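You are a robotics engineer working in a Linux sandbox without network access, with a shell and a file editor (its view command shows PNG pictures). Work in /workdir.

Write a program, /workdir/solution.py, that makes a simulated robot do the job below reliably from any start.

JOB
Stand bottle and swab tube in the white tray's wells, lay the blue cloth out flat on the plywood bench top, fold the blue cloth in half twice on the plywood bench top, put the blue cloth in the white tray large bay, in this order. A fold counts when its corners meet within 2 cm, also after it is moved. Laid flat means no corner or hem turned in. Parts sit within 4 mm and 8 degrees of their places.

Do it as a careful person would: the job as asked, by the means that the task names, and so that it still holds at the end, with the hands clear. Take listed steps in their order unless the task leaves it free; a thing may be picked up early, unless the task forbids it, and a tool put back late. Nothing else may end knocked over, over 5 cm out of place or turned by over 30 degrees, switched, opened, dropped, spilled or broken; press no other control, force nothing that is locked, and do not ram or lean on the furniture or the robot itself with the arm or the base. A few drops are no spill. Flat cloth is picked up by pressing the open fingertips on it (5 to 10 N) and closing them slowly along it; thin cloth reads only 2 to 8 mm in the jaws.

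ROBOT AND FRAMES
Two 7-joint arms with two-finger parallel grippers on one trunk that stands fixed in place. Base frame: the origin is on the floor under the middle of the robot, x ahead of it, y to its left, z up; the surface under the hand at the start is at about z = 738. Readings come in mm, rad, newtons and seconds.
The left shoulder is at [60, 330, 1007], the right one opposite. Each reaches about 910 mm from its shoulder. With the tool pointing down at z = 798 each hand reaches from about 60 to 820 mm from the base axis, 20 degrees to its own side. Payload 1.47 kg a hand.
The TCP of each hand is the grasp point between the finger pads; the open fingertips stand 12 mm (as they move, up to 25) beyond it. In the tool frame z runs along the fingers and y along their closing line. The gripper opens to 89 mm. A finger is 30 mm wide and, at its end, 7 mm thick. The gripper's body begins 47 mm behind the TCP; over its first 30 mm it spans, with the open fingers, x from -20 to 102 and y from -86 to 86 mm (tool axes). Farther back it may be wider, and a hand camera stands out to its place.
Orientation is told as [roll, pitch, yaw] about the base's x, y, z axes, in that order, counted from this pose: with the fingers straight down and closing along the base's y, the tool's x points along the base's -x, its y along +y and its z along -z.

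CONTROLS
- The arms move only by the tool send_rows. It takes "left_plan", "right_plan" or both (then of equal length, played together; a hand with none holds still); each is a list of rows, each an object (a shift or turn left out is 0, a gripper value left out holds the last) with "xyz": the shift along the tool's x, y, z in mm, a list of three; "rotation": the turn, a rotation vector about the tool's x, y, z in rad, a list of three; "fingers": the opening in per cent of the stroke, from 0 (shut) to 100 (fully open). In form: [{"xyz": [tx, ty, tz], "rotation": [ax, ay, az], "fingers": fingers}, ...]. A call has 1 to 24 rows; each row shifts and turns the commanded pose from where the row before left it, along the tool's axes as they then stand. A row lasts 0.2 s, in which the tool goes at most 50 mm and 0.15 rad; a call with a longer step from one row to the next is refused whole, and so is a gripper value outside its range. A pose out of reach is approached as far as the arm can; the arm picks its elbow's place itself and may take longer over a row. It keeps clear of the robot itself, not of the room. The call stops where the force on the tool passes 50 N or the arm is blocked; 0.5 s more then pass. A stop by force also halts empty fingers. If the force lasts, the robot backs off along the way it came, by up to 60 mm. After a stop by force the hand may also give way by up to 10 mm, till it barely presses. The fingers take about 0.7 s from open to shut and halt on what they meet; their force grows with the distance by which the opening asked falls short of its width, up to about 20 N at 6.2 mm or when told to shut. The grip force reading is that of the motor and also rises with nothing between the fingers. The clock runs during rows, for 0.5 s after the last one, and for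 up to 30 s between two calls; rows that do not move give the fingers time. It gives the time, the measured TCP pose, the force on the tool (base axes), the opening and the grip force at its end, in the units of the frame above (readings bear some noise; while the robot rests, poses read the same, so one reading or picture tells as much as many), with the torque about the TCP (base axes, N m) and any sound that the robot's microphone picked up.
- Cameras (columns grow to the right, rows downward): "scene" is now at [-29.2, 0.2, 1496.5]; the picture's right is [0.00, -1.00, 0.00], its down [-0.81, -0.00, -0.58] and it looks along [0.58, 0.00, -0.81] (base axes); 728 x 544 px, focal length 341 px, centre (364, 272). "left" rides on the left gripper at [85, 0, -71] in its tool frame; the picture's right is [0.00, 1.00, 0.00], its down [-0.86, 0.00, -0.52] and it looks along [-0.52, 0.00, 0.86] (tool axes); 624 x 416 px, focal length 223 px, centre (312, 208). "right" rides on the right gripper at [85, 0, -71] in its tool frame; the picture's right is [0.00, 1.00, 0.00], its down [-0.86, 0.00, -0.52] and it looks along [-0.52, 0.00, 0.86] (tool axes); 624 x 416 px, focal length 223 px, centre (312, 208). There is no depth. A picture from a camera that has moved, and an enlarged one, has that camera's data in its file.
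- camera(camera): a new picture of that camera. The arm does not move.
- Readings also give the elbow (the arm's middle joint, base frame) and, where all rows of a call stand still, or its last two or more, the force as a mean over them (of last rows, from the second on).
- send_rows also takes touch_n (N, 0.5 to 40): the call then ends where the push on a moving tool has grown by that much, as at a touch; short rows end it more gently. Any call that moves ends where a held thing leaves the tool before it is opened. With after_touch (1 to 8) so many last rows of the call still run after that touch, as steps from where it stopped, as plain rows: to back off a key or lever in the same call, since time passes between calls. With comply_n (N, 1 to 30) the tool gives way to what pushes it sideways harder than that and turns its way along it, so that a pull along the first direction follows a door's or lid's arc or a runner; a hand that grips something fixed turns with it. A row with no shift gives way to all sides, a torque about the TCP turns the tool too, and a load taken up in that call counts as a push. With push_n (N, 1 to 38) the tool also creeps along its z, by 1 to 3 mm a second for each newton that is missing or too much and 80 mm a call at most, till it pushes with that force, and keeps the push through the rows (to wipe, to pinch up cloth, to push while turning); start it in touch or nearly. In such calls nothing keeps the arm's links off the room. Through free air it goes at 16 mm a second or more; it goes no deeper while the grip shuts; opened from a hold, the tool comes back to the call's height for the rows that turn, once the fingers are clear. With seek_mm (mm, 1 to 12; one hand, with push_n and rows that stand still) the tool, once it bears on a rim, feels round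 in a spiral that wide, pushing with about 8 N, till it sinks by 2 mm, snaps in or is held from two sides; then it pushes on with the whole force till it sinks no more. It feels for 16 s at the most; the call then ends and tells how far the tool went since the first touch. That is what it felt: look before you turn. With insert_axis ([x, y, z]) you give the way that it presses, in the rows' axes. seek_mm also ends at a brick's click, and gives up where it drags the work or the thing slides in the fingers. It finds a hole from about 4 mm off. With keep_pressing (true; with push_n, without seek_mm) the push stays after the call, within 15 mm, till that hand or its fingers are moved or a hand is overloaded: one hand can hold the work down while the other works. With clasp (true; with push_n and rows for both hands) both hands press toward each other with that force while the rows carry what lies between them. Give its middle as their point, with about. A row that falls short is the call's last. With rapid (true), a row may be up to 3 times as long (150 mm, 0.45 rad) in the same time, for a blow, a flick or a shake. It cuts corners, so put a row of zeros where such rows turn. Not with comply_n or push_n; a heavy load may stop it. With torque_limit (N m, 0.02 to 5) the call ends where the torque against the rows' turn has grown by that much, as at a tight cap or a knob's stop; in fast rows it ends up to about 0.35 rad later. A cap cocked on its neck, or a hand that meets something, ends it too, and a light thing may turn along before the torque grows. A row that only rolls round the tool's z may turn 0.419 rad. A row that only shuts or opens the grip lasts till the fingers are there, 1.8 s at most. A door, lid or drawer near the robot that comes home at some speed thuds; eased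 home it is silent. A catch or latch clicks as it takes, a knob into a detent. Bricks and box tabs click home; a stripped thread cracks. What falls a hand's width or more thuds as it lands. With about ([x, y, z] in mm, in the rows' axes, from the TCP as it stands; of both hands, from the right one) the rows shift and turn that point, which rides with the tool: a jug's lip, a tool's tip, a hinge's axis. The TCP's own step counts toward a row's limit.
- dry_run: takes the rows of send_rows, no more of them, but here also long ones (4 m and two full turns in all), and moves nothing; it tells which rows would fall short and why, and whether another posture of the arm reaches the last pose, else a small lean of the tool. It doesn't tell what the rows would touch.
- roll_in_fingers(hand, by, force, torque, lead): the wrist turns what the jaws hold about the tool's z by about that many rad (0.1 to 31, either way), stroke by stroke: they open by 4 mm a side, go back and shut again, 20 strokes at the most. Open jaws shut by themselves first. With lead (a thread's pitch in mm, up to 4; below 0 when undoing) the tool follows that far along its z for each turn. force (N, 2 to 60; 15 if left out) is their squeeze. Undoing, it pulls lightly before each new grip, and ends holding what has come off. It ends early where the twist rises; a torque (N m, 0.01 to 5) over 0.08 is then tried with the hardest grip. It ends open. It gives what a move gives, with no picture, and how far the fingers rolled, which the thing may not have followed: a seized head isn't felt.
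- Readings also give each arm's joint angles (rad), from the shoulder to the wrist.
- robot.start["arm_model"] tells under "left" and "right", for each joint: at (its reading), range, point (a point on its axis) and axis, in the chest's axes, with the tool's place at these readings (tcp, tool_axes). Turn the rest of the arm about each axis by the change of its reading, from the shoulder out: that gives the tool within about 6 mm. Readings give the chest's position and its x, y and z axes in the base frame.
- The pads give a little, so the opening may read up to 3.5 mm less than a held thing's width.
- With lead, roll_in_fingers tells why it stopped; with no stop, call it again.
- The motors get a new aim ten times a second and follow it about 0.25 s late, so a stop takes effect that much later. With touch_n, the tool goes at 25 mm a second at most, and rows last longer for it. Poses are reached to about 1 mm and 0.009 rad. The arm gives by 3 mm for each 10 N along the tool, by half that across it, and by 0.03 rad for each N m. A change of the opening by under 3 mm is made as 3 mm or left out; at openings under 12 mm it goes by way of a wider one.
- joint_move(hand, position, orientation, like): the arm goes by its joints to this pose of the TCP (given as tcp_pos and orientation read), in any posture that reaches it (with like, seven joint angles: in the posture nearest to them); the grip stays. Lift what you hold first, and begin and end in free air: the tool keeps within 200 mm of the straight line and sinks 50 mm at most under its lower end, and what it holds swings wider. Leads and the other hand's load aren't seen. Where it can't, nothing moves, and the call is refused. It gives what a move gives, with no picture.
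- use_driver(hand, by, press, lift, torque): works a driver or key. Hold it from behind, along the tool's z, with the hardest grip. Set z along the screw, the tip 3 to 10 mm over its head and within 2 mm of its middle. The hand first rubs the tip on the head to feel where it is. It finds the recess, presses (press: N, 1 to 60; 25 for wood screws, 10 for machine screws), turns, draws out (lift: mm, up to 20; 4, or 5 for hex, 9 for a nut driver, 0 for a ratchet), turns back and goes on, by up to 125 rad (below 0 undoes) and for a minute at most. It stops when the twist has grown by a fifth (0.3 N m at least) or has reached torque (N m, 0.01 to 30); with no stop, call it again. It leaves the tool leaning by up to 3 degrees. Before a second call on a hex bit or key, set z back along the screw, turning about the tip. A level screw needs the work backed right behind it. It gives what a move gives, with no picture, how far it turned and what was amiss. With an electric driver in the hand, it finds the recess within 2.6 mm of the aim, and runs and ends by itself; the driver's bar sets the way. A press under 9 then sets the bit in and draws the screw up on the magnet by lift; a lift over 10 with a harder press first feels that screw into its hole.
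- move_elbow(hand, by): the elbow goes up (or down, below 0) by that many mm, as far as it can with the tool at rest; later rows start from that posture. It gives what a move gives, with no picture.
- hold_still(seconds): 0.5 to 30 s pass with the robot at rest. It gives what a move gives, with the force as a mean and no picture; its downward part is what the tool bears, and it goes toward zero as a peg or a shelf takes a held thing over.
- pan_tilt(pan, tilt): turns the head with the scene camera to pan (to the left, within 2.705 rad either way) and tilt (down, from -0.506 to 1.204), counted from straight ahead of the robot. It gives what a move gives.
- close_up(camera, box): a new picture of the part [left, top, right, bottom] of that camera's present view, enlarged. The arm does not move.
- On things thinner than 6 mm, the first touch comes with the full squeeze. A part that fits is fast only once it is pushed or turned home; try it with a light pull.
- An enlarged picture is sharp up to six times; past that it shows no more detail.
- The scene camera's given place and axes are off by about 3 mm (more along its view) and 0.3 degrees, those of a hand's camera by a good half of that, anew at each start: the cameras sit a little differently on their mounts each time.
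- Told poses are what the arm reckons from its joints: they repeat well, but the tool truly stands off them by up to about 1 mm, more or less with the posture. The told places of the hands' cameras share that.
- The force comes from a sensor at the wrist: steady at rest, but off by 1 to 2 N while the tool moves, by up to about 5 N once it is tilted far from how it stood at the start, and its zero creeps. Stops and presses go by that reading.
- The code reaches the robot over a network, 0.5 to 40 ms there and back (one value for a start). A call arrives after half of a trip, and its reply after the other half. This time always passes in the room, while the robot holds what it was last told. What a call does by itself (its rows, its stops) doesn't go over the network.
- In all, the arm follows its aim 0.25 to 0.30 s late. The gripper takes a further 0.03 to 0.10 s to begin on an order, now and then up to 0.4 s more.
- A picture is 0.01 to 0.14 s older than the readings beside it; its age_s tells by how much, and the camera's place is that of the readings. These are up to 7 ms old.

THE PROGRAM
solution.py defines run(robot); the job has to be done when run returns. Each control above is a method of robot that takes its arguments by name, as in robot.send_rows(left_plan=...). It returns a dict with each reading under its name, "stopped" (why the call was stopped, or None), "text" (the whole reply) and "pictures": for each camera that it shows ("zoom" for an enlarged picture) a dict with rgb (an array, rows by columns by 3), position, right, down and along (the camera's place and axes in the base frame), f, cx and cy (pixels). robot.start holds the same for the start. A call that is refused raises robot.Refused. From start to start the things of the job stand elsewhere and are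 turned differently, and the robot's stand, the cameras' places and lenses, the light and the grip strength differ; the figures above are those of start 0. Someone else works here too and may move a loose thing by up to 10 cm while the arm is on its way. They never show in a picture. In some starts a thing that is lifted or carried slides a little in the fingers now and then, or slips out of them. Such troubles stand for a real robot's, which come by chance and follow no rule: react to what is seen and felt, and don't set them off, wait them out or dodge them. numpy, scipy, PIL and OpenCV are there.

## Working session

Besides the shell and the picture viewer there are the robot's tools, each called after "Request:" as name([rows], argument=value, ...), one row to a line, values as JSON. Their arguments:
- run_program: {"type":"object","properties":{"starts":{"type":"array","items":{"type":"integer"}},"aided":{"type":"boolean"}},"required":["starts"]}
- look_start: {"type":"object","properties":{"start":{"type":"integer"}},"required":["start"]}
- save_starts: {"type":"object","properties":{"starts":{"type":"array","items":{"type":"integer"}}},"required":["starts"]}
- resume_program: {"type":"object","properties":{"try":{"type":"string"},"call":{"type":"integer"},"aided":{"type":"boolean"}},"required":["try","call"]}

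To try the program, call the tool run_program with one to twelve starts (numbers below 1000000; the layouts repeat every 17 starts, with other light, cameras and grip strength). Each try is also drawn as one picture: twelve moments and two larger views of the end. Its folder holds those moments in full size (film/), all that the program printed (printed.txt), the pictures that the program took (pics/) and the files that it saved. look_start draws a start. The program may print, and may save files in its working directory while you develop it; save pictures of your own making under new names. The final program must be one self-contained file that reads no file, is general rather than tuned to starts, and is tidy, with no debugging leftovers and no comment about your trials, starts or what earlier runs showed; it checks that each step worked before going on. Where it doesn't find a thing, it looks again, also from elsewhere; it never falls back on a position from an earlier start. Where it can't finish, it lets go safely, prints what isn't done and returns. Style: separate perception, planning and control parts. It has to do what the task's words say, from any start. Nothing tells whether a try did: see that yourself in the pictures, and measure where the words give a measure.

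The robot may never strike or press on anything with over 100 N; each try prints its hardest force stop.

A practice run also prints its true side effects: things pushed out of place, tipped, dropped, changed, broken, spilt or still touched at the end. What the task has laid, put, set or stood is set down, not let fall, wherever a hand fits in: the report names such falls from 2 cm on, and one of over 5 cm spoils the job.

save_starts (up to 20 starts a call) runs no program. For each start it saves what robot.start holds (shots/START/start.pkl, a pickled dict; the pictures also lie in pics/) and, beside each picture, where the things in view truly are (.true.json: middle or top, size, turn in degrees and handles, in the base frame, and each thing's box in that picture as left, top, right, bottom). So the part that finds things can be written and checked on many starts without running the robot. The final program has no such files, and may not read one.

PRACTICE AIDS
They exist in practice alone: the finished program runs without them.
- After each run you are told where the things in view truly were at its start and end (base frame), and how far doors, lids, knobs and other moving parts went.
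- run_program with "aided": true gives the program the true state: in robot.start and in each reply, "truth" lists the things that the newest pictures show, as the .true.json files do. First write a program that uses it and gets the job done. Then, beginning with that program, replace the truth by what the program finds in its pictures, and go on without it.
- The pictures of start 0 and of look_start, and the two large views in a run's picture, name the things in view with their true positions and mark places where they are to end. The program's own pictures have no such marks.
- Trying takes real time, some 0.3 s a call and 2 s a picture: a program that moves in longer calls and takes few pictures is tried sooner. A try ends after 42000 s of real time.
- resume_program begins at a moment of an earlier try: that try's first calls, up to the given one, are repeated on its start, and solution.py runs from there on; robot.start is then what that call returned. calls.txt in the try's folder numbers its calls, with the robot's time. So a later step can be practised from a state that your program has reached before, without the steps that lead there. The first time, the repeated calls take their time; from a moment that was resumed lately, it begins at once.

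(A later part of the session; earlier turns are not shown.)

```bash
cd /workdir && wc -l src/*.py && cat src/i_job_cloth.py
```

```text
   112 src/a_geometry.py
   421 src/b_perception.py
   163 src/c_see_cloth.py
   101 src/d_arm.py
    81 src/e_plan_items.py
   276 src/f_plan_cloth.py
   160 src/g_control.py
   287 src/h_job_items.py
   317 src/i_job_cloth.py
   105 src/z_dev.py
  2023 total


P = {}


class ClothHands:
    """Pinches the cloth off the bench, lets it hang and lays it down again, with one hand or both."""

    def __init__(self, place, carry):
        self.body, self.eyes = place.body, place.eyes
        self.shares, self.lay = carry
        self.opening = max(share.pinch.opening for share in self.shares.values())
        self.start, self.lead, self.span = held_edge(list(self.shares.values()))

    def paths(self, course):
        return {hand: [holding_pose(self.body.arms[hand], share, self.span, *step) for step in course]
                for hand, share in self.shares.items()}

    def holds(self):
        return all(self.body.opening(hand) > 1.3 for hand in self.shares)

    def approach(self):
        body = self.body
        onward = self.paths(course_of(self.start, self.lead, self.lay))
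        paths = {hand: approach_poses(body.arms[hand], share, self.span) for hand, share in self.shares.items()}
        for hand, share in self.shares.items():
            body.prepare(hand, paths[hand] + [pinch_pose(body.arms[hand], share, self.span)] + onward[hand])
        return body.follow(paths, opening=self.opening, settle=1) is None

    def aim(self, points):
        """Moves the pinches to these points."""
        self.shares = {hand: share._replace(pinch=share.pinch._replace(point=points[hand]))
                       for hand, share in self.shares.items()}
        self.start, self.lead, self.span = held_edge(list(self.shares.values()))

    def aim_at_cloth(self, cloth):
        """Corrects the pinches by the hand cameras; tells whether the cloth still lies there."""
        shifts = {hand: cloth_shift(self.eyes.look(hand, share.pinch.point + CIRCLE * 90), cloth, share.pinch.point)
                  for hand, share in self.shares.items()}
        log('shift', shifts)
        if any(shift is None for shift in shifts.values()) and has_moved(self.eyes.look('scene'), cloth):
            note('The cloth has moved.')
            return False
        self.aim({hand: share.pinch.point + (0 if shifts[hand] is None else shifts[hand]) for hand, share in self.shares.items()})
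        return True

    def aim_at_sheet(self, sheet):
        """Corrects the pinches by the sheet's sides as the hand cameras see them; tells whether they do."""
        points = {}
        for hand, share in self.shares.items():
            point, front = share.pinch.point, sheet.side_toward(share.pinch.lead)
            seen = refine_sheet(self.eyes.look(hand), sheet, (front, (front + 2) % 4))
            if seen is None:
                note('The cloth has moved.')
                return False
            depths = np.sum((sheet.middles - point) * sheet.outward, axis=1)
            weights = np.roll(depths, 2) / (depths + np.roll(depths, 2))
            points[hand] = point + weights * np.sum((seen.middles - sheet.middles) * sheet.outward, axis=1) @ sheet.outward
            log('sheet shift', points[hand] - point, seen.lengths)
        self.aim(points)
        return True

    def press(self, force):
        body = self.body
        poses = {hand: pinch_pose(body.arms[hand], share, self.span) for hand, share in self.shares.items()}
        body.follow({hand: [shifted(pose, UP * 30)] for hand, pose in poses.items()}, step=30)
        body.follow({hand: [pose] for hand, pose in poses.items()}, step=5, touch_n=force)

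    def slide_fingers(self, start, end, force, pace, pinned=False):
        """Changes the opening with the fingertips pressed on the cloth; if `pinned`, the trailing one stays put."""
        count, plans = max(1, int(abs(end - start) / pace)), {}
        for hand, share in self.shares.items():
            shift = self.body.pose(hand).R.T @ share.pinch.lead * pinned * (end - start) / count / 2
            plans[hand] = [{}, {}] + [{'xyz': shift.tolist(), 'fingers': 100 * opening / STROKE}
                                      for opening in np.linspace(start, end, count + 1)[1:]]
        self.body.send(plans, push_n=force)

    def pinch(self, force, pace=STROKE, pinned=False):
        """Presses the open fingertips on the cloth and closes them along it; tells whether all hands hold it."""
        body = self.body
        self.press(force)
        balance(self, force)
        self.slide_fingers(self.opening, 12, force, pace, pinned)
        body.send({hand: [{'xyz': [0, 0, -0.25 * force]}, {'xyz': [0, 0, -0.01]}, {'fingers': 0}] for hand in self.shares})
        log('pinched', [body.opening(h) for h in self.shares])
        if self.holds():
            return True
        note('missed')
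        self.unpinch(force)
        return False

    def unpinch(self, force):
        """Undoes a pinch: the opening fingertips smooth the gathered cloth out again."""
        self.slide_fingers(12, self.opening + 4, force, 6)
        self.rise(85)

    def rise(self, height):
        self.body.follow({hand: [shifted(self.body.pose(hand), UP * height)] for hand in self.shares}, step=20, settle=1)

    def carry(self, course, step):
        """Goes through a course to its end, also if the cloth slips or an arm falls short on the way."""
        paths = self.paths(course)
        for _ in range(6):
            self.body.follow(paths, step=step)
            points = np.mean([[pose.p for pose in poses] for poses in paths.values()], axis=0)
            gaps = np.linalg.norm(points - np.mean([self.body.pose(hand).p for hand in paths], axis=0), axis=1)
            if gaps[-1] < 8:
                return
            paths = {hand: poses[min(int(np.argmin(gaps)) + 1, len(poses) - 1):] for hand, poses in paths.items()}

    def lift(self):
        self.carry(lifting_course(self.start, self.lead, self.lay), 35)

    def lift_straight(self):
        course = lifting_course(self.start, self.lead, self.lay)
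        self.span *= 1.012
        self.carry([(at_height(self.start, course[-1][0][2]), self.lead)], 20)
        self.carry(course[2:], 20)

    def stretch(self):
        """Draws the hands apart until the held edge is taut."""
        if len(self.shares) == 2 and self.holds():
            self.span = 1.12 * CLOTH_SIDE
            self.body.follow(self.paths(lifting_course(self.start, self.lead, self.lay)[-1:]), step=4, touch_n=2.2)
            tips = [pose.p + pose.R[:, 2] * fingertip(0) for pose in map(self.body.pose, self.shares)]
            self.span = apart(*tips) - 5
            log('span', self.span)

    def lay_down(self):
        course = laying_course(self.lay)
        if self.holds():
            self.carry(course[:1], 30)
        self.carry(course[1:] if self.holds() else course[2:], 25)
        self.let_go(60)

    def let_go(self, opening):
        """Opens the fingers while they move on, so that the pinched fold falls forward."""
        end, ahead = laying_course(self.lay)[-1]
        away = [(end + ahead * opening * along + UP * up, ahead) for along, up in ((0.17, 0), (0.33, 0), (0.47, 0), (0.5, 42), (0.5, 90))]
        self.body.follow(self.paths(away), opening=[opening * share for share in (0.45, 0.85, 1, 1, 1)], step=26)

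    def bear_down(self, force):
        self.body.send({hand: [{}, {}] for hand in self.shares}, push_n=force)

    def draw(self):
        """Presses the shut fingertips on the cloth and draws it along the bench."""
        body, shift, force = self.body, at_height(self.lay.end - self.start, 0), 4
        self.press(force)
        self.bear_down(force)
        body.follow({hand: [shifted(body.pose(hand), shift)] for hand in self.shares}, step=10, push_n=force)
        self.rise(60)

    def stroke(self):
        """Skims outward just over the cloth, which pushes a curled corner open, and presses that down."""
        way = self.lead * (STROKE_FROM - STROKE_TO)
        self.body.follow({hand: [shifted(self.body.pose(hand), shift) for shift in (UP * P['skim'], UP * P['skim'] + way, way + UP)]
                          for hand in self.shares}, step=8)
        self.bear_down(4)


class ClothTask:
    """Lays the cloth out flat, folds it twice and puts it into the tray's large bay."""

    def __init__(self, place):
        self.place, self.body, self.eyes = place, place.body, place.eyes
        self.chance = np.random.default_rng(0)
        self.room = None

    def locate(self):
        place = self.place
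        for _ in range(3):
            cloth = find_cloth(place.overview(), self.body.table + 2, place.on_bench)
            self.room = Room(self.body.arms, place.bench, place.tray)
            if cloth is not None:
                cloth = find_cloth(self.eyes.look('scene', cloth.middle + CIRCLE * 300), self.body.table + 2, place.on_bench) or cloth
                state(cloth)
                return cloth
        raise Failure('the cloth is not in sight')

    def hands_for(self, pinches, lays, camera=1):
        carry = plan_carry(self.body.arms, pinches, lays, camera) if all(map(self.room.is_clear, pinches)) else None
        if carry is None:
            log('cannot', [p.point for p in pinches])
        return carry and ClothHands(self.place, carry)

    def shake_out(self, cloth, laid, setbacks):
        """Hangs the cloth from the best hold within reach and lays it down drawn out; the lay, if that came about."""
        options = spreading_options(cloth, laid, P['opening'] + 8 * (setbacks % 2))
        for score, pinches in sorted(options, key=lambda option: -option[0] * self.chance.lognormal(0, 0.3 * min(setbacks, 4))):
            hands = self.hands_for(pinches, self.room.spreading_lays(pinches))
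            if hands:
                break
        else:
            raise Failure('the cloth lies out of reach')
        record(cloth, 'hang', score, hands)
        if not (hands.approach() and hands.aim_at_cloth(cloth) and hands.pinch(7)):
            return None
        hands.lift()
        hands.stretch()
        hands.lay_down()
        return hands.lay.direction

    def draw(self, cloth, sheet, shift):
        """Draws the cloth along the bench by the side that faces this way."""
        pinches = drawing_pinches(cloth, sheet, sheet.side_toward(shift))
        end = (pinches[0].point + pinches[1].point) / 2 + shift
        hands = self.hands_for(pinches, [(0, Lay(end, pinches[0].lead, 0))])
        if hands:
            record(cloth, 'draw', 1, hands)
        if hands and hands.approach() and hands.aim_at_cloth(cloth):
            hands.draw()

    def smooth_corners(self, cloth, sheet, first, pull):
        """Strokes two opposite corners open, each while the other hand holds the cloth, and draws them `pull` apart.

        Returns how blunt the worse of them then is.
        """
        strokes = plan_strokes(self.body.arms, sheet, first)
        if strokes is None:
            log('cannot stroke')
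            return np.inf
        pair = {index: ClothHands(self.place, carry) for index, carry in strokes.items()}
        if not all(hands.approach() and hands.aim_at_cloth(cloth) for hands in pair.values()):
            return np.inf
        for hands in pair.values():
            hands.press(4)
            hands.bear_down(4)
        for hands in pair.values():
            hands.stroke()
        if pull > 3:
            self.body.follow({hand: [shifted(self.body.pose(hand), hands.lead * pull / 2)]
                              for hands in pair.values() for hand in hands.shares}, step=3, push_n=4)
        self.body.follow({hand: [shifted(self.body.pose(hand), UP * 100)] for hand in SIDE}, step=20, settle=1)
        seen = [bluntness(self.eyes.look(hand), sheet, index) for index, hands in pair.items() for hand in hands.shares]
        smoothed(seen, pull)
        return max(seen)

    def smooth(self, cloth, sheet):
        """Opens all four corners and pulls the cloth square; tells whether the corners then lie open."""
        longer = int(np.argmax(sheet.diagonals))
        along = sheet.corners[longer] - sheet.middle
        worst = self.smooth_corners(cloth, sheet, longer, 0)
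        cloth = self.locate()
        sheet = fit_sheet(cloth)
        other = int(np.argmin(np.abs((sheet.corners[:2] - sheet.middle) @ along)))
        pull = P['pull'] * (sheet.diagonals.mean() - sheet.diagonals[other])
        return max(worst, self.smooth_corners(cloth, sheet, other, min(pull, 30))) < 12

    def spread(self):
        """Lays the cloth out flat on the free plywood."""
        laid, drawn, smooth, best, setbacks = None, True, None, 0.0, 0
        for count in range(P['moves']):
            cloth = self.locate()
            sheet, share = fit_sheet(cloth), cloth.area / CLOTH_SIDE ** 2
            stray, corner = misfit(cloth, sheet)
            if share > 0.8 and not drawn:
                back = sheet.outward[sheet.side_toward(-laid)] * DRAW_LENGTH
                self.draw(cloth, sheet, back + self.room.way_in(sheet.corners + back))
                drawn = True
            elif share > 0.92 and np.ptp(sheet.lengths) < 22 and corner < 32 and smooth is None:
                gaps(0, None)
                smooth = self.smooth(cloth, sheet)
            elif share > 0.93 and np.ptp(sheet.lengths) < 16 and stray < 11 and smooth:
                return sheet
            else:
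                setbacks, best = (0, share) if share > best + 0.04 else (setbacks + 1, best)
                laid = self.shake_out(cloth, laid, setbacks)
                drawn, smooth = laid is None, None
        raise Failure('the cloth could not be laid flat')

    def fold(self, sheet, lead, layers, opening, insets, bias, lay):
        """Both hands pinch up the line that halves the sheet and lay it down again doubled."""
        side = sheet.side_toward(-left_of(lead))
        pinches = [midline_pinch(sheet, s, inset, lead, opening) for s, inset in zip((side, (side + 2) % 4), insets)]
        pinches = [p._replace(point=p.point - p.lead * bias) for p in pinches][::1 if layers == 1 else -1]
        hands = self.hands_for(pinches, [(0, lay)], 1 if layers == 1 else -1)
        if hands is None:
            raise Failure('the cloth lies out of reach')
        record(None, 'fold%d' % layers, 1, hands)
        if not (hands.approach() and hands.aim_at_sheet(sheet) and hands.pinch(P['force%d' % layers], 3.5)):
            return False
        aimed(hands)
        hands.lift_straight()
        hung(hands)
        hands.lay_down()
        return True

    def fold_across(self, sheet):
        for _ in range(4):
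            lay = self.room.lay_over_edge(CLOTH_SIDE / 2 - P['open1'] / 2, CLOTH_SIDE, 80)
            if self.fold(sheet, self.place.bench.ahead, 1, P['open1'], (22, 22), P['bias1'], lay):
                return
            sheet = fit_sheet(self.locate())

    def fold_again(self, sheet):
        for extra in (0, 7, -5, 12):
            lay = self.room.lay_toward_tray(CLOTH_SIDE / 2 - P['open2'] / 2)
            if self.fold(sheet, left_of(self.place.bench.ahead), 2, P['open2'] + extra, (P['inset2s'], P['inset2']), P['bias2'], lay):
                return
            sheet = fit_sheet(self.locate())

    def stow(self, sheet):
        tray, opening = self.place.tray, P['open3']
        left = left_of(tray.ahead)
        side = sheet.side_toward(left)
        pinch = Pinch(sheet.middles[side] - sheet.outward[side] * (P['inner3'] - opening / 2), sheet.outward[side], opening)
        lay = Lay(tray.bay() + left * 55 + UP * TRAY_FLOOR, left, CLOTH_SIDE / 2 - 30)
        hands = ClothHands(self.place, Carry({'left': Share(pinch, 1, 1)}, lay))
        record(None, 'stow', 1, hands)
        if hands.approach() and hands.aim_at_sheet(sheet) and hands.pinch(P['force3'], 3.5, True):
            print('o', self.body.opening('left'), end=' ')
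            start = at_height(self.body.pose('left').p, self.body.table)
            high = UP * P['high3']
            hands.carry([(start + hands.lead * 10 + UP * 25, hands.lead), (start + hands.lead * 50 + high, hands.lead), (lay.end - left * 90 + high, left)], 15)
            hung(hands)
            hands.carry([(lay.end - left * 25 + high, left), laying_course(lay)[-1]], 15)
            hands.let_go(28)
```

```bash
cd /workdir && cat src/f_plan_cloth.py src/g_control.py
```

```text
# Where to pinch the cloth, which way is to lead there when it is laid down again, and how wide
# the fingers open. They close along the lead; shut ones only press on the cloth.
Pinch = namedtuple('Pinch', 'point lead opening')
# How the cloth is laid: where the fingertips end, the way that they go, the length that hangs from them
# and, if it is drawn in over the bench's front edge, how far before the end it hangs there. With a
# radius, the way goes on from that end in a quarter circle to the left.
Lay = namedtuple('Lay', 'end direction length edge radius', defaults=(0.0, 0.0))
# A hand's part in a carry: its pinch, its side of the lead (1 left, -1 right) and its camera's (1 out, -1 in).
Share = namedtuple('Share', 'pinch side camera')
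Carry = namedtuple('Carry', 'shares lay')

DRAW_LENGTH = 70.0
STROKE_FROM, STROKE_TO = 72.0, 18.0
EDGE_MARGIN, FALL_MARGIN, TRAY_MARGIN = 25.0, 95.0, 65.0
STAND_FRONT = 170.0
CLOSE_SPAN = 260.0


def reaching(arm, tip, R, axis=None):
    """The pose with the shut fingertips at `tip`, leaning (about `axis`) as far as the arm's reach demands."""
    lean = np.cross(level(tip - arm.shoulder), UP)
    if axis is not None:
        lean = axis * np.sign(axis @ lean)

    def cost(angle):
        wrist = tip - (WRIST_LENGTH + fingertip(0)) * (turn(lean * angle) @ R[:, 2]) - arm.shoulder
        return max(0, norm(wrist) - 680) + max(0, wrist[2] - 350) + 40 * angle

    R = turn(lean * min(np.arange(0, 0.85 if axis is None else 0.5, 0.08), key=cost)) @ R
    return Pose(tip - R[:, 2] * fingertip(0), R)


def pinching_axes(share, lead, span):
    """The tool's axes for a pinch; hands that work close together lean apart."""
    outward = left_of(lead) * share.side
    tilt = max(0.0, (178 - span) / 220) if span else 0.0
    return tool_axes(-UP * np.cos(tilt) - outward * np.sin(tilt), outward * share.camera)


def pinch_pose(arm, share, span):
    """The fingers on the cloth."""
    point, lead, opening = share.pinch
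    R = pinching_axes(share, lead, span)
    R = reaching(arm, point, R, R[:, 1] if opening else None).R
    return Pose(at_height(point - R[:, 2] * fingertip(opening), point[2] + finger_depth(R, opening)), R)


def holding_pose(arm, share, span, middle, lead):
    """A hand's pose when the held edge has this middle and faces `lead`; near the trunk the fingers point back."""
    back = turn(left_of(AHEAD) * np.clip((310 - middle[0]) / 300, 0, 0.45))
    return reaching(arm, middle + left_of(lead) * share.side * span / 2, back @ pinching_axes(share, lead, span),
                    left_of(lead) if 0 < span < CLOSE_SPAN else None)


def held_edge(shares):
    """The middle, lead and span of what these hands pinch."""
    first, last = shares[0], shares[-1]
    if len(shares) == 1:
        return first.pinch.point, first.pinch.lead, 0.0
    along = first.pinch.point - last.pinch.point
    return last.pinch.point + along / 2, -left_of(level(along)) * first.side, norm(along)


def approach_poses(arm, share, span):
    """From high up and off to the side down to where the hand camera checks the pinch."""
    pose = pinch_pose(arm, share, span)
    aside = left_of(share.pinch.lead) * share.side * (max(0, 330 - span) / 2 if span else 0)
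    return [arm.staging(shifted(pose, aside), share.pinch.point[2] + TRAVEL_HEIGHT), shifted(pose, UP * 85)]


def laying_course(lay):
    """The held edge is drawn well ahead as it sinks, so that the cloth lies down taut.

    A cloth that comes in over the bench's edge cannot tuck its corners under as it lands.
    """
    length, edge = lay.length, lay.edge
    if edge:
        steps = [(edge, length + 25), (edge, 0.45 * length), (0.37 * length, 0.4 * length)]
    else:
        steps = [(1.22 * length, 0.85 * length + 62), (0.86 * length, 0.92 * length), (0.37 * length, 0.5 * length)]
    steps += [(22, 10 + 0.16 * length), (0, 15)]
    course = [(lay.end - lay.direction * before + UP * height, lay.direction) for before, height in steps]
    if not lay.radius:
        return course
    pivot = lay.end + left_of(lay.direction) * lay.radius
    leads = [heading(bearing(lay.direction) + angle) for angle in np.linspace(0, np.pi / 2, 5)]
    bend = [(pivot - left_of(lead) * lay.radius + UP * P['bend'], lead) for lead in leads]
    return course[:2] + bend + [(pivot + lay.direction * lay.radius + leads[-1] * 50 + UP * 15, leads[-1])]


def lifting_course(start, lead, lay):
    """The middle and lead of the held edge, from the bench up to where the cloth hangs over its new place."""
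    swing = wrap(bearing(lay.direction) - bearing(lead))
    shift, height = lay.end - lay.direction * min(lay.edge or 1.22 * lay.length, 170) - start, 0.92 * lay.length + 55
    return [(start + shift * way + UP * height * rise, heading(bearing(lead) + swing * turned))
            for way, rise, turned in ((0, 0.15, 0), (0.4, 0.65, 0), (0.7, 1, 0.25), (0.9, 1, 0.5), (1, 1, 0.75), (1, 1, 1))]


def course_of(start, lead, lay):
    """The whole way of the held edge; where nothing hangs, the cloth is only drawn along the bench."""
    return lifting_course(start, lead, lay) + laying_course(lay) if lay.length else [(lay.end, lead)]


def arm_points(arm, q):
    """Points along the forearm and the hand's body."""
    tool, joints, _ = arm.forward(q)
    return np.vstack([np.linspace(joints[3], joints[4], 6), np.linspace(joints[4], tool.p - 120 * tool.R[:, 2], 3)])


def rate_carry(arms, shares, lay, known):
    """The best camera sides for these shares, and how hard the carry then is on the arms."""
    start, lead, span = held_edge(list(shares.values()))
    course = course_of(start, lead, lay)
    chosen, paths, total = {}, [], 0.0
    for hand, share in shares.items():
        arm, options = arms[hand], []
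        for camera in (share.camera,) if 0 < span < CLOSE_SPAN else (-1, 1):
            option = share._replace(camera=camera)
            poses = approach_poses(arm, option, span) + [pinch_pose(arm, option, span)]
            key = hand, share.side, camera
            if key not in known:
                tracks = [arm.track(q, poses) for q in arm.postures(poses[0])]
                known[key] = sorted(((strain, postures[-1]) for postures, strain in tracks), key=lambda t: t[0])[:2]
            tilt = 2 * abs(poses[-1].R[2, 0])
            for first, q in known[key]:
                if first < 10:
                    postures, strain = arm.track(q, [holding_pose(arm, option, span, *step) for step in course])
                    options.append((max(first, strain) + tilt, option, [q] + postures))
        if not options:
            return np.inf, None
        strain, chosen[hand], postures = min(options, key=lambda option: option[0])
        paths.append([arm_points(arm, q) for q in postures])
        total += strain
    if len(paths) == 2:
        gap = min(np.linalg.norm(a[:, None] - b, axis=2).min() for a, b in zip(*paths))
        total += max(0, 145 - gap) / 5
    return total, Carry(chosen, lay)


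def plan_carry(arms, pinches, lays, camera):
    """Which hands take these pinches, and which of the (cost, lay) pairs they lay the cloth to; None if none can."""
    if len(pinches) == 1:
        casts = [{hand: Share(pinches[0], 1, 1)} for hand in SIDE]
    else:
        side = np.sign((pinches[0].point - pinches[1].point) @ left_of(pinches[0].lead + pinches[1].lead))
        casts = [{first: Share(pinches[0], side, camera), second: Share(pinches[1], -side, 1)}
                 for first, second in itertools.permutations(SIDE)]
    lead = held_edge(list(casts[0].values()))[1]
    lays = [(cost + 0.4 * abs(wrap(bearing(lay.direction) - bearing(lead))), lay) for cost, lay in lays]
    best, least, known = None, 9.0, {}
    for cost, lay in sorted(lays, key=lambda option: option[0]):
        for shares in casts:
            if cost + 0.5 < least:
                strain, carry = rate_carry(arms, shares, lay, known)
                if cost + strain < least:
                    best, least = carry, cost + strain
    return best


class Room:
    """The free plywood to the right of the tray."""

    def __init__(self, arms, bench, tray):
        self.bench, self.tray = bench, tray
        self.width = bench.coordinates(tray.outline())[1].min() - TRAY_MARGIN
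        self.handy = at_height((arms['left'].shoulder + arms['right'].shoulder) / 2 + AHEAD * 400, bench.corner[2])

    def way_in(self, points, margin=EDGE_MARGIN):
        """The shortest shift that brings these points on to the free plywood, this far from its front edge."""
        ahead, left = self.bench.coordinates(points)
        sideways = min(max(0, EDGE_MARGIN - left.min()), self.width - left.max())
        return self.bench.place(max(0, margin - ahead.min()), sideways) - self.bench.corner

    def lay(self, direction, length, width):
        """A lay as handy as the room allows, well back from the front edge."""
        end = self.handy + direction * length / 2
        covered = [end + direction * along + left_of(direction) * side * width / 2
                   for along in (25, -length - 10) for side in (1, -1)]
        return Lay(end + self.way_in(covered, FALL_MARGIN), direction, length)

    def lay_from_edge(self, ahead, left, length):
        """A lay that ends at this place and begins in the gap between the robot's stand and the bench."""
        gap = self.bench.place(0, left)[0] - STAND_FRONT
        return Lay(self.bench.place(ahead, left), self.bench.ahead, length, ahead + min(gap / 2, 45))

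    def lay_over_edge(self, length, width, margin):
        """A lay from the front edge inward that leaves the cloth `margin` behind that edge."""
        left = np.clip(self.bench.coordinates(self.handy)[1], width / 2 + EDGE_MARGIN, self.width - width / 2)
        return self.lay_from_edge(margin + length, left, length)

    def lay_toward_tray(self, length):
        """A lay over the front edge that bends round, so that the held edge ends facing the large bay."""
        radius = P['radius']
        left = np.clip(self.bench.coordinates(self.handy)[1] - 100, 115, self.width - radius - 110)
        return self.lay_from_edge(self.bench.coordinates(self.tray.bay())[0] - radius, left, length)._replace(radius=radius)

    def spreading_lays(self, pinches):
        """Lays for a cloth that hangs from these pinches, each with a cost for being awkward."""
        ahead, left, length = self.bench.ahead, left_of(self.bench.ahead), CLOTH_SIDE - 38
        if len(pinches) == 1:
            return [(0, self.lay(way * left, 400, 200)) for way in (1, -1)]
        return ([(0, self.lay_over_edge(length, CLOTH_SIDE, DRAW_LENGTH + 35))]
                + [(3, self.lay(direction, length, CLOTH_SIDE)) for direction in (-ahead, left, -left)])

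    def is_clear(self, pinch):
        """Whether the fingers stay off the tray."""
        return all(self.tray.distance(pinch.point + way * pinch.lead * (pinch.opening / 2 + 8)) > 24 for way in (1, -1))


def trust(cloth, corner, laid):
    """How likely a corner of the outline is one of the cloth's own; the trailing ones have hung free."""
    trailing = laid is not None and corner.point @ laid < (cloth.outline @ laid).min() + 20
    return float(1 / (1 + np.exp(4.5 - corner.boldness - 1.6 * cloth.area / CLOTH_SIDE ** 2 - 1.2 * trailing)))


def corner_pinch(corner, lead, opening):
    """A pinch just inside a corner."""
    depth = (opening / 2 - 1) / np.sin(np.clip(corner.angle, 1.2, 1.8) / 2)
    return Pinch(corner.point + level(corner.edges[0] + corner.edges[1]) * depth, lead, opening)


def edge_lead(corner, edge, lead):
    """The outward direction of one of a corner's edges, kept near to the common lead of both hands."""
    outward = left_of(corner.edges[edge]) * (-1, 1)[edge]
    return heading(bearing(lead) + np.clip(wrap(bearing(outward) - bearing(lead)), -0.6, 0.6))


def spreading_options(cloth, laid, opening):
    """Ways to take hold of a cloth that is not yet flat, each with its promise."""
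    options = []
    for a, b in itertools.permutations(cloth.corners, 2):
        along, span = level(b.point - a.point), apart(a.point, b.point)
        lead = -left_of(along)
        if 170 < span < 1.06 * CLOTH_SIDE and (cloth.middle - a.point) @ lead < 0:
            neighbours = 1 / (1 + (((cloth.outline - a.point) @ lead).max() / 80) ** 4)
            facing = 0.7 + 0.3 * min(a.edges[0] @ along, -b.edges[1] @ along)
            whole = 0.5 if a.runs[0] > span - 20 and span < 0.9 * CLOTH_SIDE else 0.5 + 0.5 * span / CLOTH_SIDE
            options.append((trust(cloth, a, laid) * trust(cloth, b, laid) * neighbours * facing * whole,
                            [corner_pinch(corner, edge_lead(corner, edge, lead), opening) for edge, corner in enumerate((a, b))]))
    for corner in cloth.corners:
        for way, run in zip((1, -1), corner.runs):
            middle, along = fit_line(cloth.stretch(corner.index, way * (run - 34), way * (run - 6)))
            lead = -left_of(along) * way
            if 165 < run < 1.06 * CLOTH_SIDE:
                options.append((trust(cloth, corner, laid) * 0.3 * run / CLOTH_SIDE,
                                [corner_pinch(corner, lead, opening), Pinch(middle - lead * opening / 2, lead, opening)]))
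        options.append((0.1 * trust(cloth, corner, laid),
                        [corner_pinch(corner, -level(corner.edges[0] + corner.edges[1]), opening + 10)]))
    return [option for option in options if len(option[1]) == 1 or cloth.area > 0.3 * CLOTH_SIDE ** 2]


def drawing_pinches(cloth, sheet, side):
    """Where shut fingertips press on one side of the cloth to draw it along."""
    outward, along = sheet.outward[side], sheet.lines[side][1]
    return [Pinch(cloth.nearest(sheet.middles[side] + along * way * 0.36 * sheet.lengths[side]) - outward * 16, outward, 0)
            for way in (1, -1)]


def plan_strokes(arms, sheet, first):
    """For each hand, a stroke of the shut fingertips out toward one of two opposite corners; None if out of reach."""
    strokes = {}
    for hand, index in zip(('right', 'left'), sorted((first, first + 2), key=lambda i: sheet.corners[i][1])):
        corner, outward = sheet.corners[index], level(sheet.corners[index] - sheet.middle)
        share = Share(Pinch(corner - outward * STROKE_FROM, outward, 0), 1, 1)
        strain, strokes[index] = rate_carry(arms, {hand: share}, Lay(corner, outward, 0), {})
        if strain > 9:
            return None
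    return strokes


def midline_pinch(sheet, side, inset, lead, opening):
    """A pinch on the line that halves the sheet, this far from the middle of one side."""
    across = level(sheet.middles[side - 2] - sheet.middles[side])
    return Pinch(sheet.middles[side] + across * inset, left_of(across) * np.sign(left_of(across) @ lead), opening)

# ======================================================================================
# Control
# ======================================================================================

class Body:
    """Moves the arms and takes pictures."""

    ROWS_PER_CALL = 24
    EASY = 0.8

    def __init__(self, robot):
        self.robot = robot
        self.readings = robot.start
        chest = np.array(robot.start['chest position'], float)
        self.arms = {hand: ArmModel(hand, robot.start['arm_model'][hand], chest) for hand in SIDE}
        self.table = NOMINAL_TABLE

    def pose(self, hand):
        angles = self.readings[hand + '_orientation']
        return Pose(np.array(self.readings[hand + '_tcp_pos'], float),
                    Rotation.from_euler('xyz', angles).as_matrix() @ TOOL_AT_ZERO)

    def joints(self, hand):
        return np.array(self.readings[hand + '_joint angles'], float)

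    def opening(self, hand):
        return float(self.readings[hand + '_opening'])

    def force(self, hand):
        return np.array(self.readings[hand + '_wrist_force'], float)

    def send(self, plans, **options):
        """Plays rows for one or both hands; returns why they were stopped, or None."""
        for first in range(0, len(next(iter(plans.values()))), self.ROWS_PER_CALL):
            part = {hand + '_plan': rows[first:first + self.ROWS_PER_CALL] for hand, rows in plans.items()}
            self.readings = self.robot.send_rows(**part, **options)
            if self.readings['stopped']:
                return self.readings['stopped']
        return None

    def follow(self, paths, step=45.0, opening=None, settle=0, **options):
        """Leads the hands together through their poses; an opening may be given for each pose."""
        last = {hand: self.pose(hand) for hand in paths}
        plans = {hand: [] for hand in paths}
        length = len(next(iter(paths.values())))
        openings = opening if isinstance(opening, list) else [opening] * length
        for index in range(length):
            count = max(steps_between(last[hand], paths[hand][index], step, 0.14) for hand in paths)
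            for hand in paths:
                for pose in between(last[hand], paths[hand][index], count):
                    before = last[hand]
                    row = {'xyz': (before.R.T @ (pose.p - before.p)).tolist(),
                           'rotation': turn_vector(before.R.T @ pose.R).tolist()}
                    if openings[index] is not None:
                        row['fingers'] = 100 * min(openings[index], STROKE) / STROKE
                    plans[hand].append(row)
                    last[hand] = pose
        return self.send({hand: rows + [{}] * settle for hand, rows in plans.items()}, **options)

    def move(self, hand, *poses, **options):
        return self.follow({hand: list(poses)}, **options)

    def grip(self, hands, opening, **options):
        return self.send({hand: [{'fingers': 100 * opening / STROKE}] for hand in hands}, **options)

    def rise(self, hands, height):
        """Lifts those hands that are lower to this height over the bench; hands close together part first."""
        if apart(self.pose('left').p, self.pose('right').p) < CLOSE_SPAN:
            self.follow({hand: [shifted(self.pose(hand), left_of(AHEAD) * SIDE[hand] * 110 + UP * 40)] for hand in SIDE})
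        low = [hand for hand in hands if self.pose(hand).p[2] < self.table + height - 15]
        paths = {}
        for hand in low:
            pose = self.pose(hand)
            paths[hand] = [self.arms[hand].staging(pose, self.table + min(height, 160)),
                           self.arms[hand].staging(pose, self.table + height)]
        if paths:
            self.follow(paths)

    def swing(self, hand, pose, posture):
        """Changes an arm's posture by its joints, high over the bench."""
        self.rise([hand], TRAVEL_HEIGHT)
        angles = Rotation.from_matrix(pose.R @ TOOL_AT_ZERO).as_euler('xyz')
        self.readings = self.robot.joint_move(hand=hand, position=pose.p.tolist(),
                                              orientation=angles.tolist(), like=posture.tolist())

    def prepare(self, hand, poses):
        """Gives the arm a posture from which it can go straight through all these poses."""
        arm = self.arms[hand]
        present = arm.track(self.joints(hand), poses)[1]
        if present > self.EASY:
            stage = arm.staging(poses[0], self.table + TRAVEL_HEIGHT)
            posture, strain = arm.best_start([stage] + poses)
            if strain < present - 0.2:
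                self.swing(hand, stage, posture)

    def park(self, *hands):
        """Takes hands out to the sides, clear of the work and of the head camera's view."""
        paths = {}
        for hand in hands:
            pose = Pose(np.array([330.0, 480.0 * SIDE[hand], self.table + TRAVEL_HEIGHT]),
                        tool_axes(-UP, AHEAD - SIDE[hand] * left_of(AHEAD)))
            if norm(pose.p - self.pose(hand).p) > 30:
                paths[hand] = [pose]
        self.rise(list(paths), TRAVEL_HEIGHT)
        for hand, poses in paths.items():
            self.prepare(hand, poses)
        if paths:
            self.follow(paths)

    def touch_down(self, hand, depth, force=3.0):
        """Lowers a hand gently by up to `depth`; tells whether it met something."""
        stop = self.move(hand, shifted(self.pose(hand), -UP * depth), step=3.0, touch_n=force)
        return stop is not None and not has_slipped(stop)


def has_slipped(stop):
    return stop is not None and 'left the tool' in stop


class Eyes:
    """Takes pictures of given places, with what is known of the cameras' errors taken out."""

    def __init__(self, robot, body):
        self.robot, self.body = robot, body
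        self.at_start = {name: View(picture) for name, picture in robot.start['pictures'].items()}
        self.tool_at_start = {hand: body.pose(hand) for hand in SIDE}
        self.corrections = {name: np.zeros(3) for name in ('scene', 'left', 'right')}

    def box(self, camera, points):
        view = self.at_start[camera]
        if camera in SIDE:
            now, then = self.body.pose(camera), self.tool_at_start[camera]
            points = then.p + (points - now.p) @ now.R @ then.R.T
        pixels = view.project(points)
        middle = (pixels.min(axis=0) + pixels.max(axis=0)) / 2
        share = np.clip((np.ptp(pixels, axis=0) / view.size).max(), 0.2, 1)
        low = np.clip(middle - view.size * share / 2, 0, view.size * (1 - share))
        return [int(v) for v in np.r_[low, low + view.size * share]]

    def look(self, camera, points=None):
        """A view from a camera, enlarged on these points if any are given."""
        if points is None:
            picture = self.robot.camera(camera=camera)['pictures'][camera]
        else:
            picture = self.robot.close_up(camera=camera, box=self.box(camera, np.asarray(points)))['pictures']['zoom']
        if camera not in SIDE:
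            return View(picture, self.corrections[camera])
        tool = self.body.pose(camera)
        view = View(picture, tool.R @ self.corrections[camera])
        view.hide_gripper(tool)
        return view

    def calibrate(self, hand):
        """Corrects a hand camera's place by the shut fingertips, seen against the plywood."""
        tool = self.body.pose(hand)
        error = fingertip_error(self.look(hand, cube(tool.p + tool.R[:, 2] * 20, 40)), tool)
        if error is not None:
            self.corrections[hand] += tool.R.T @ error
```

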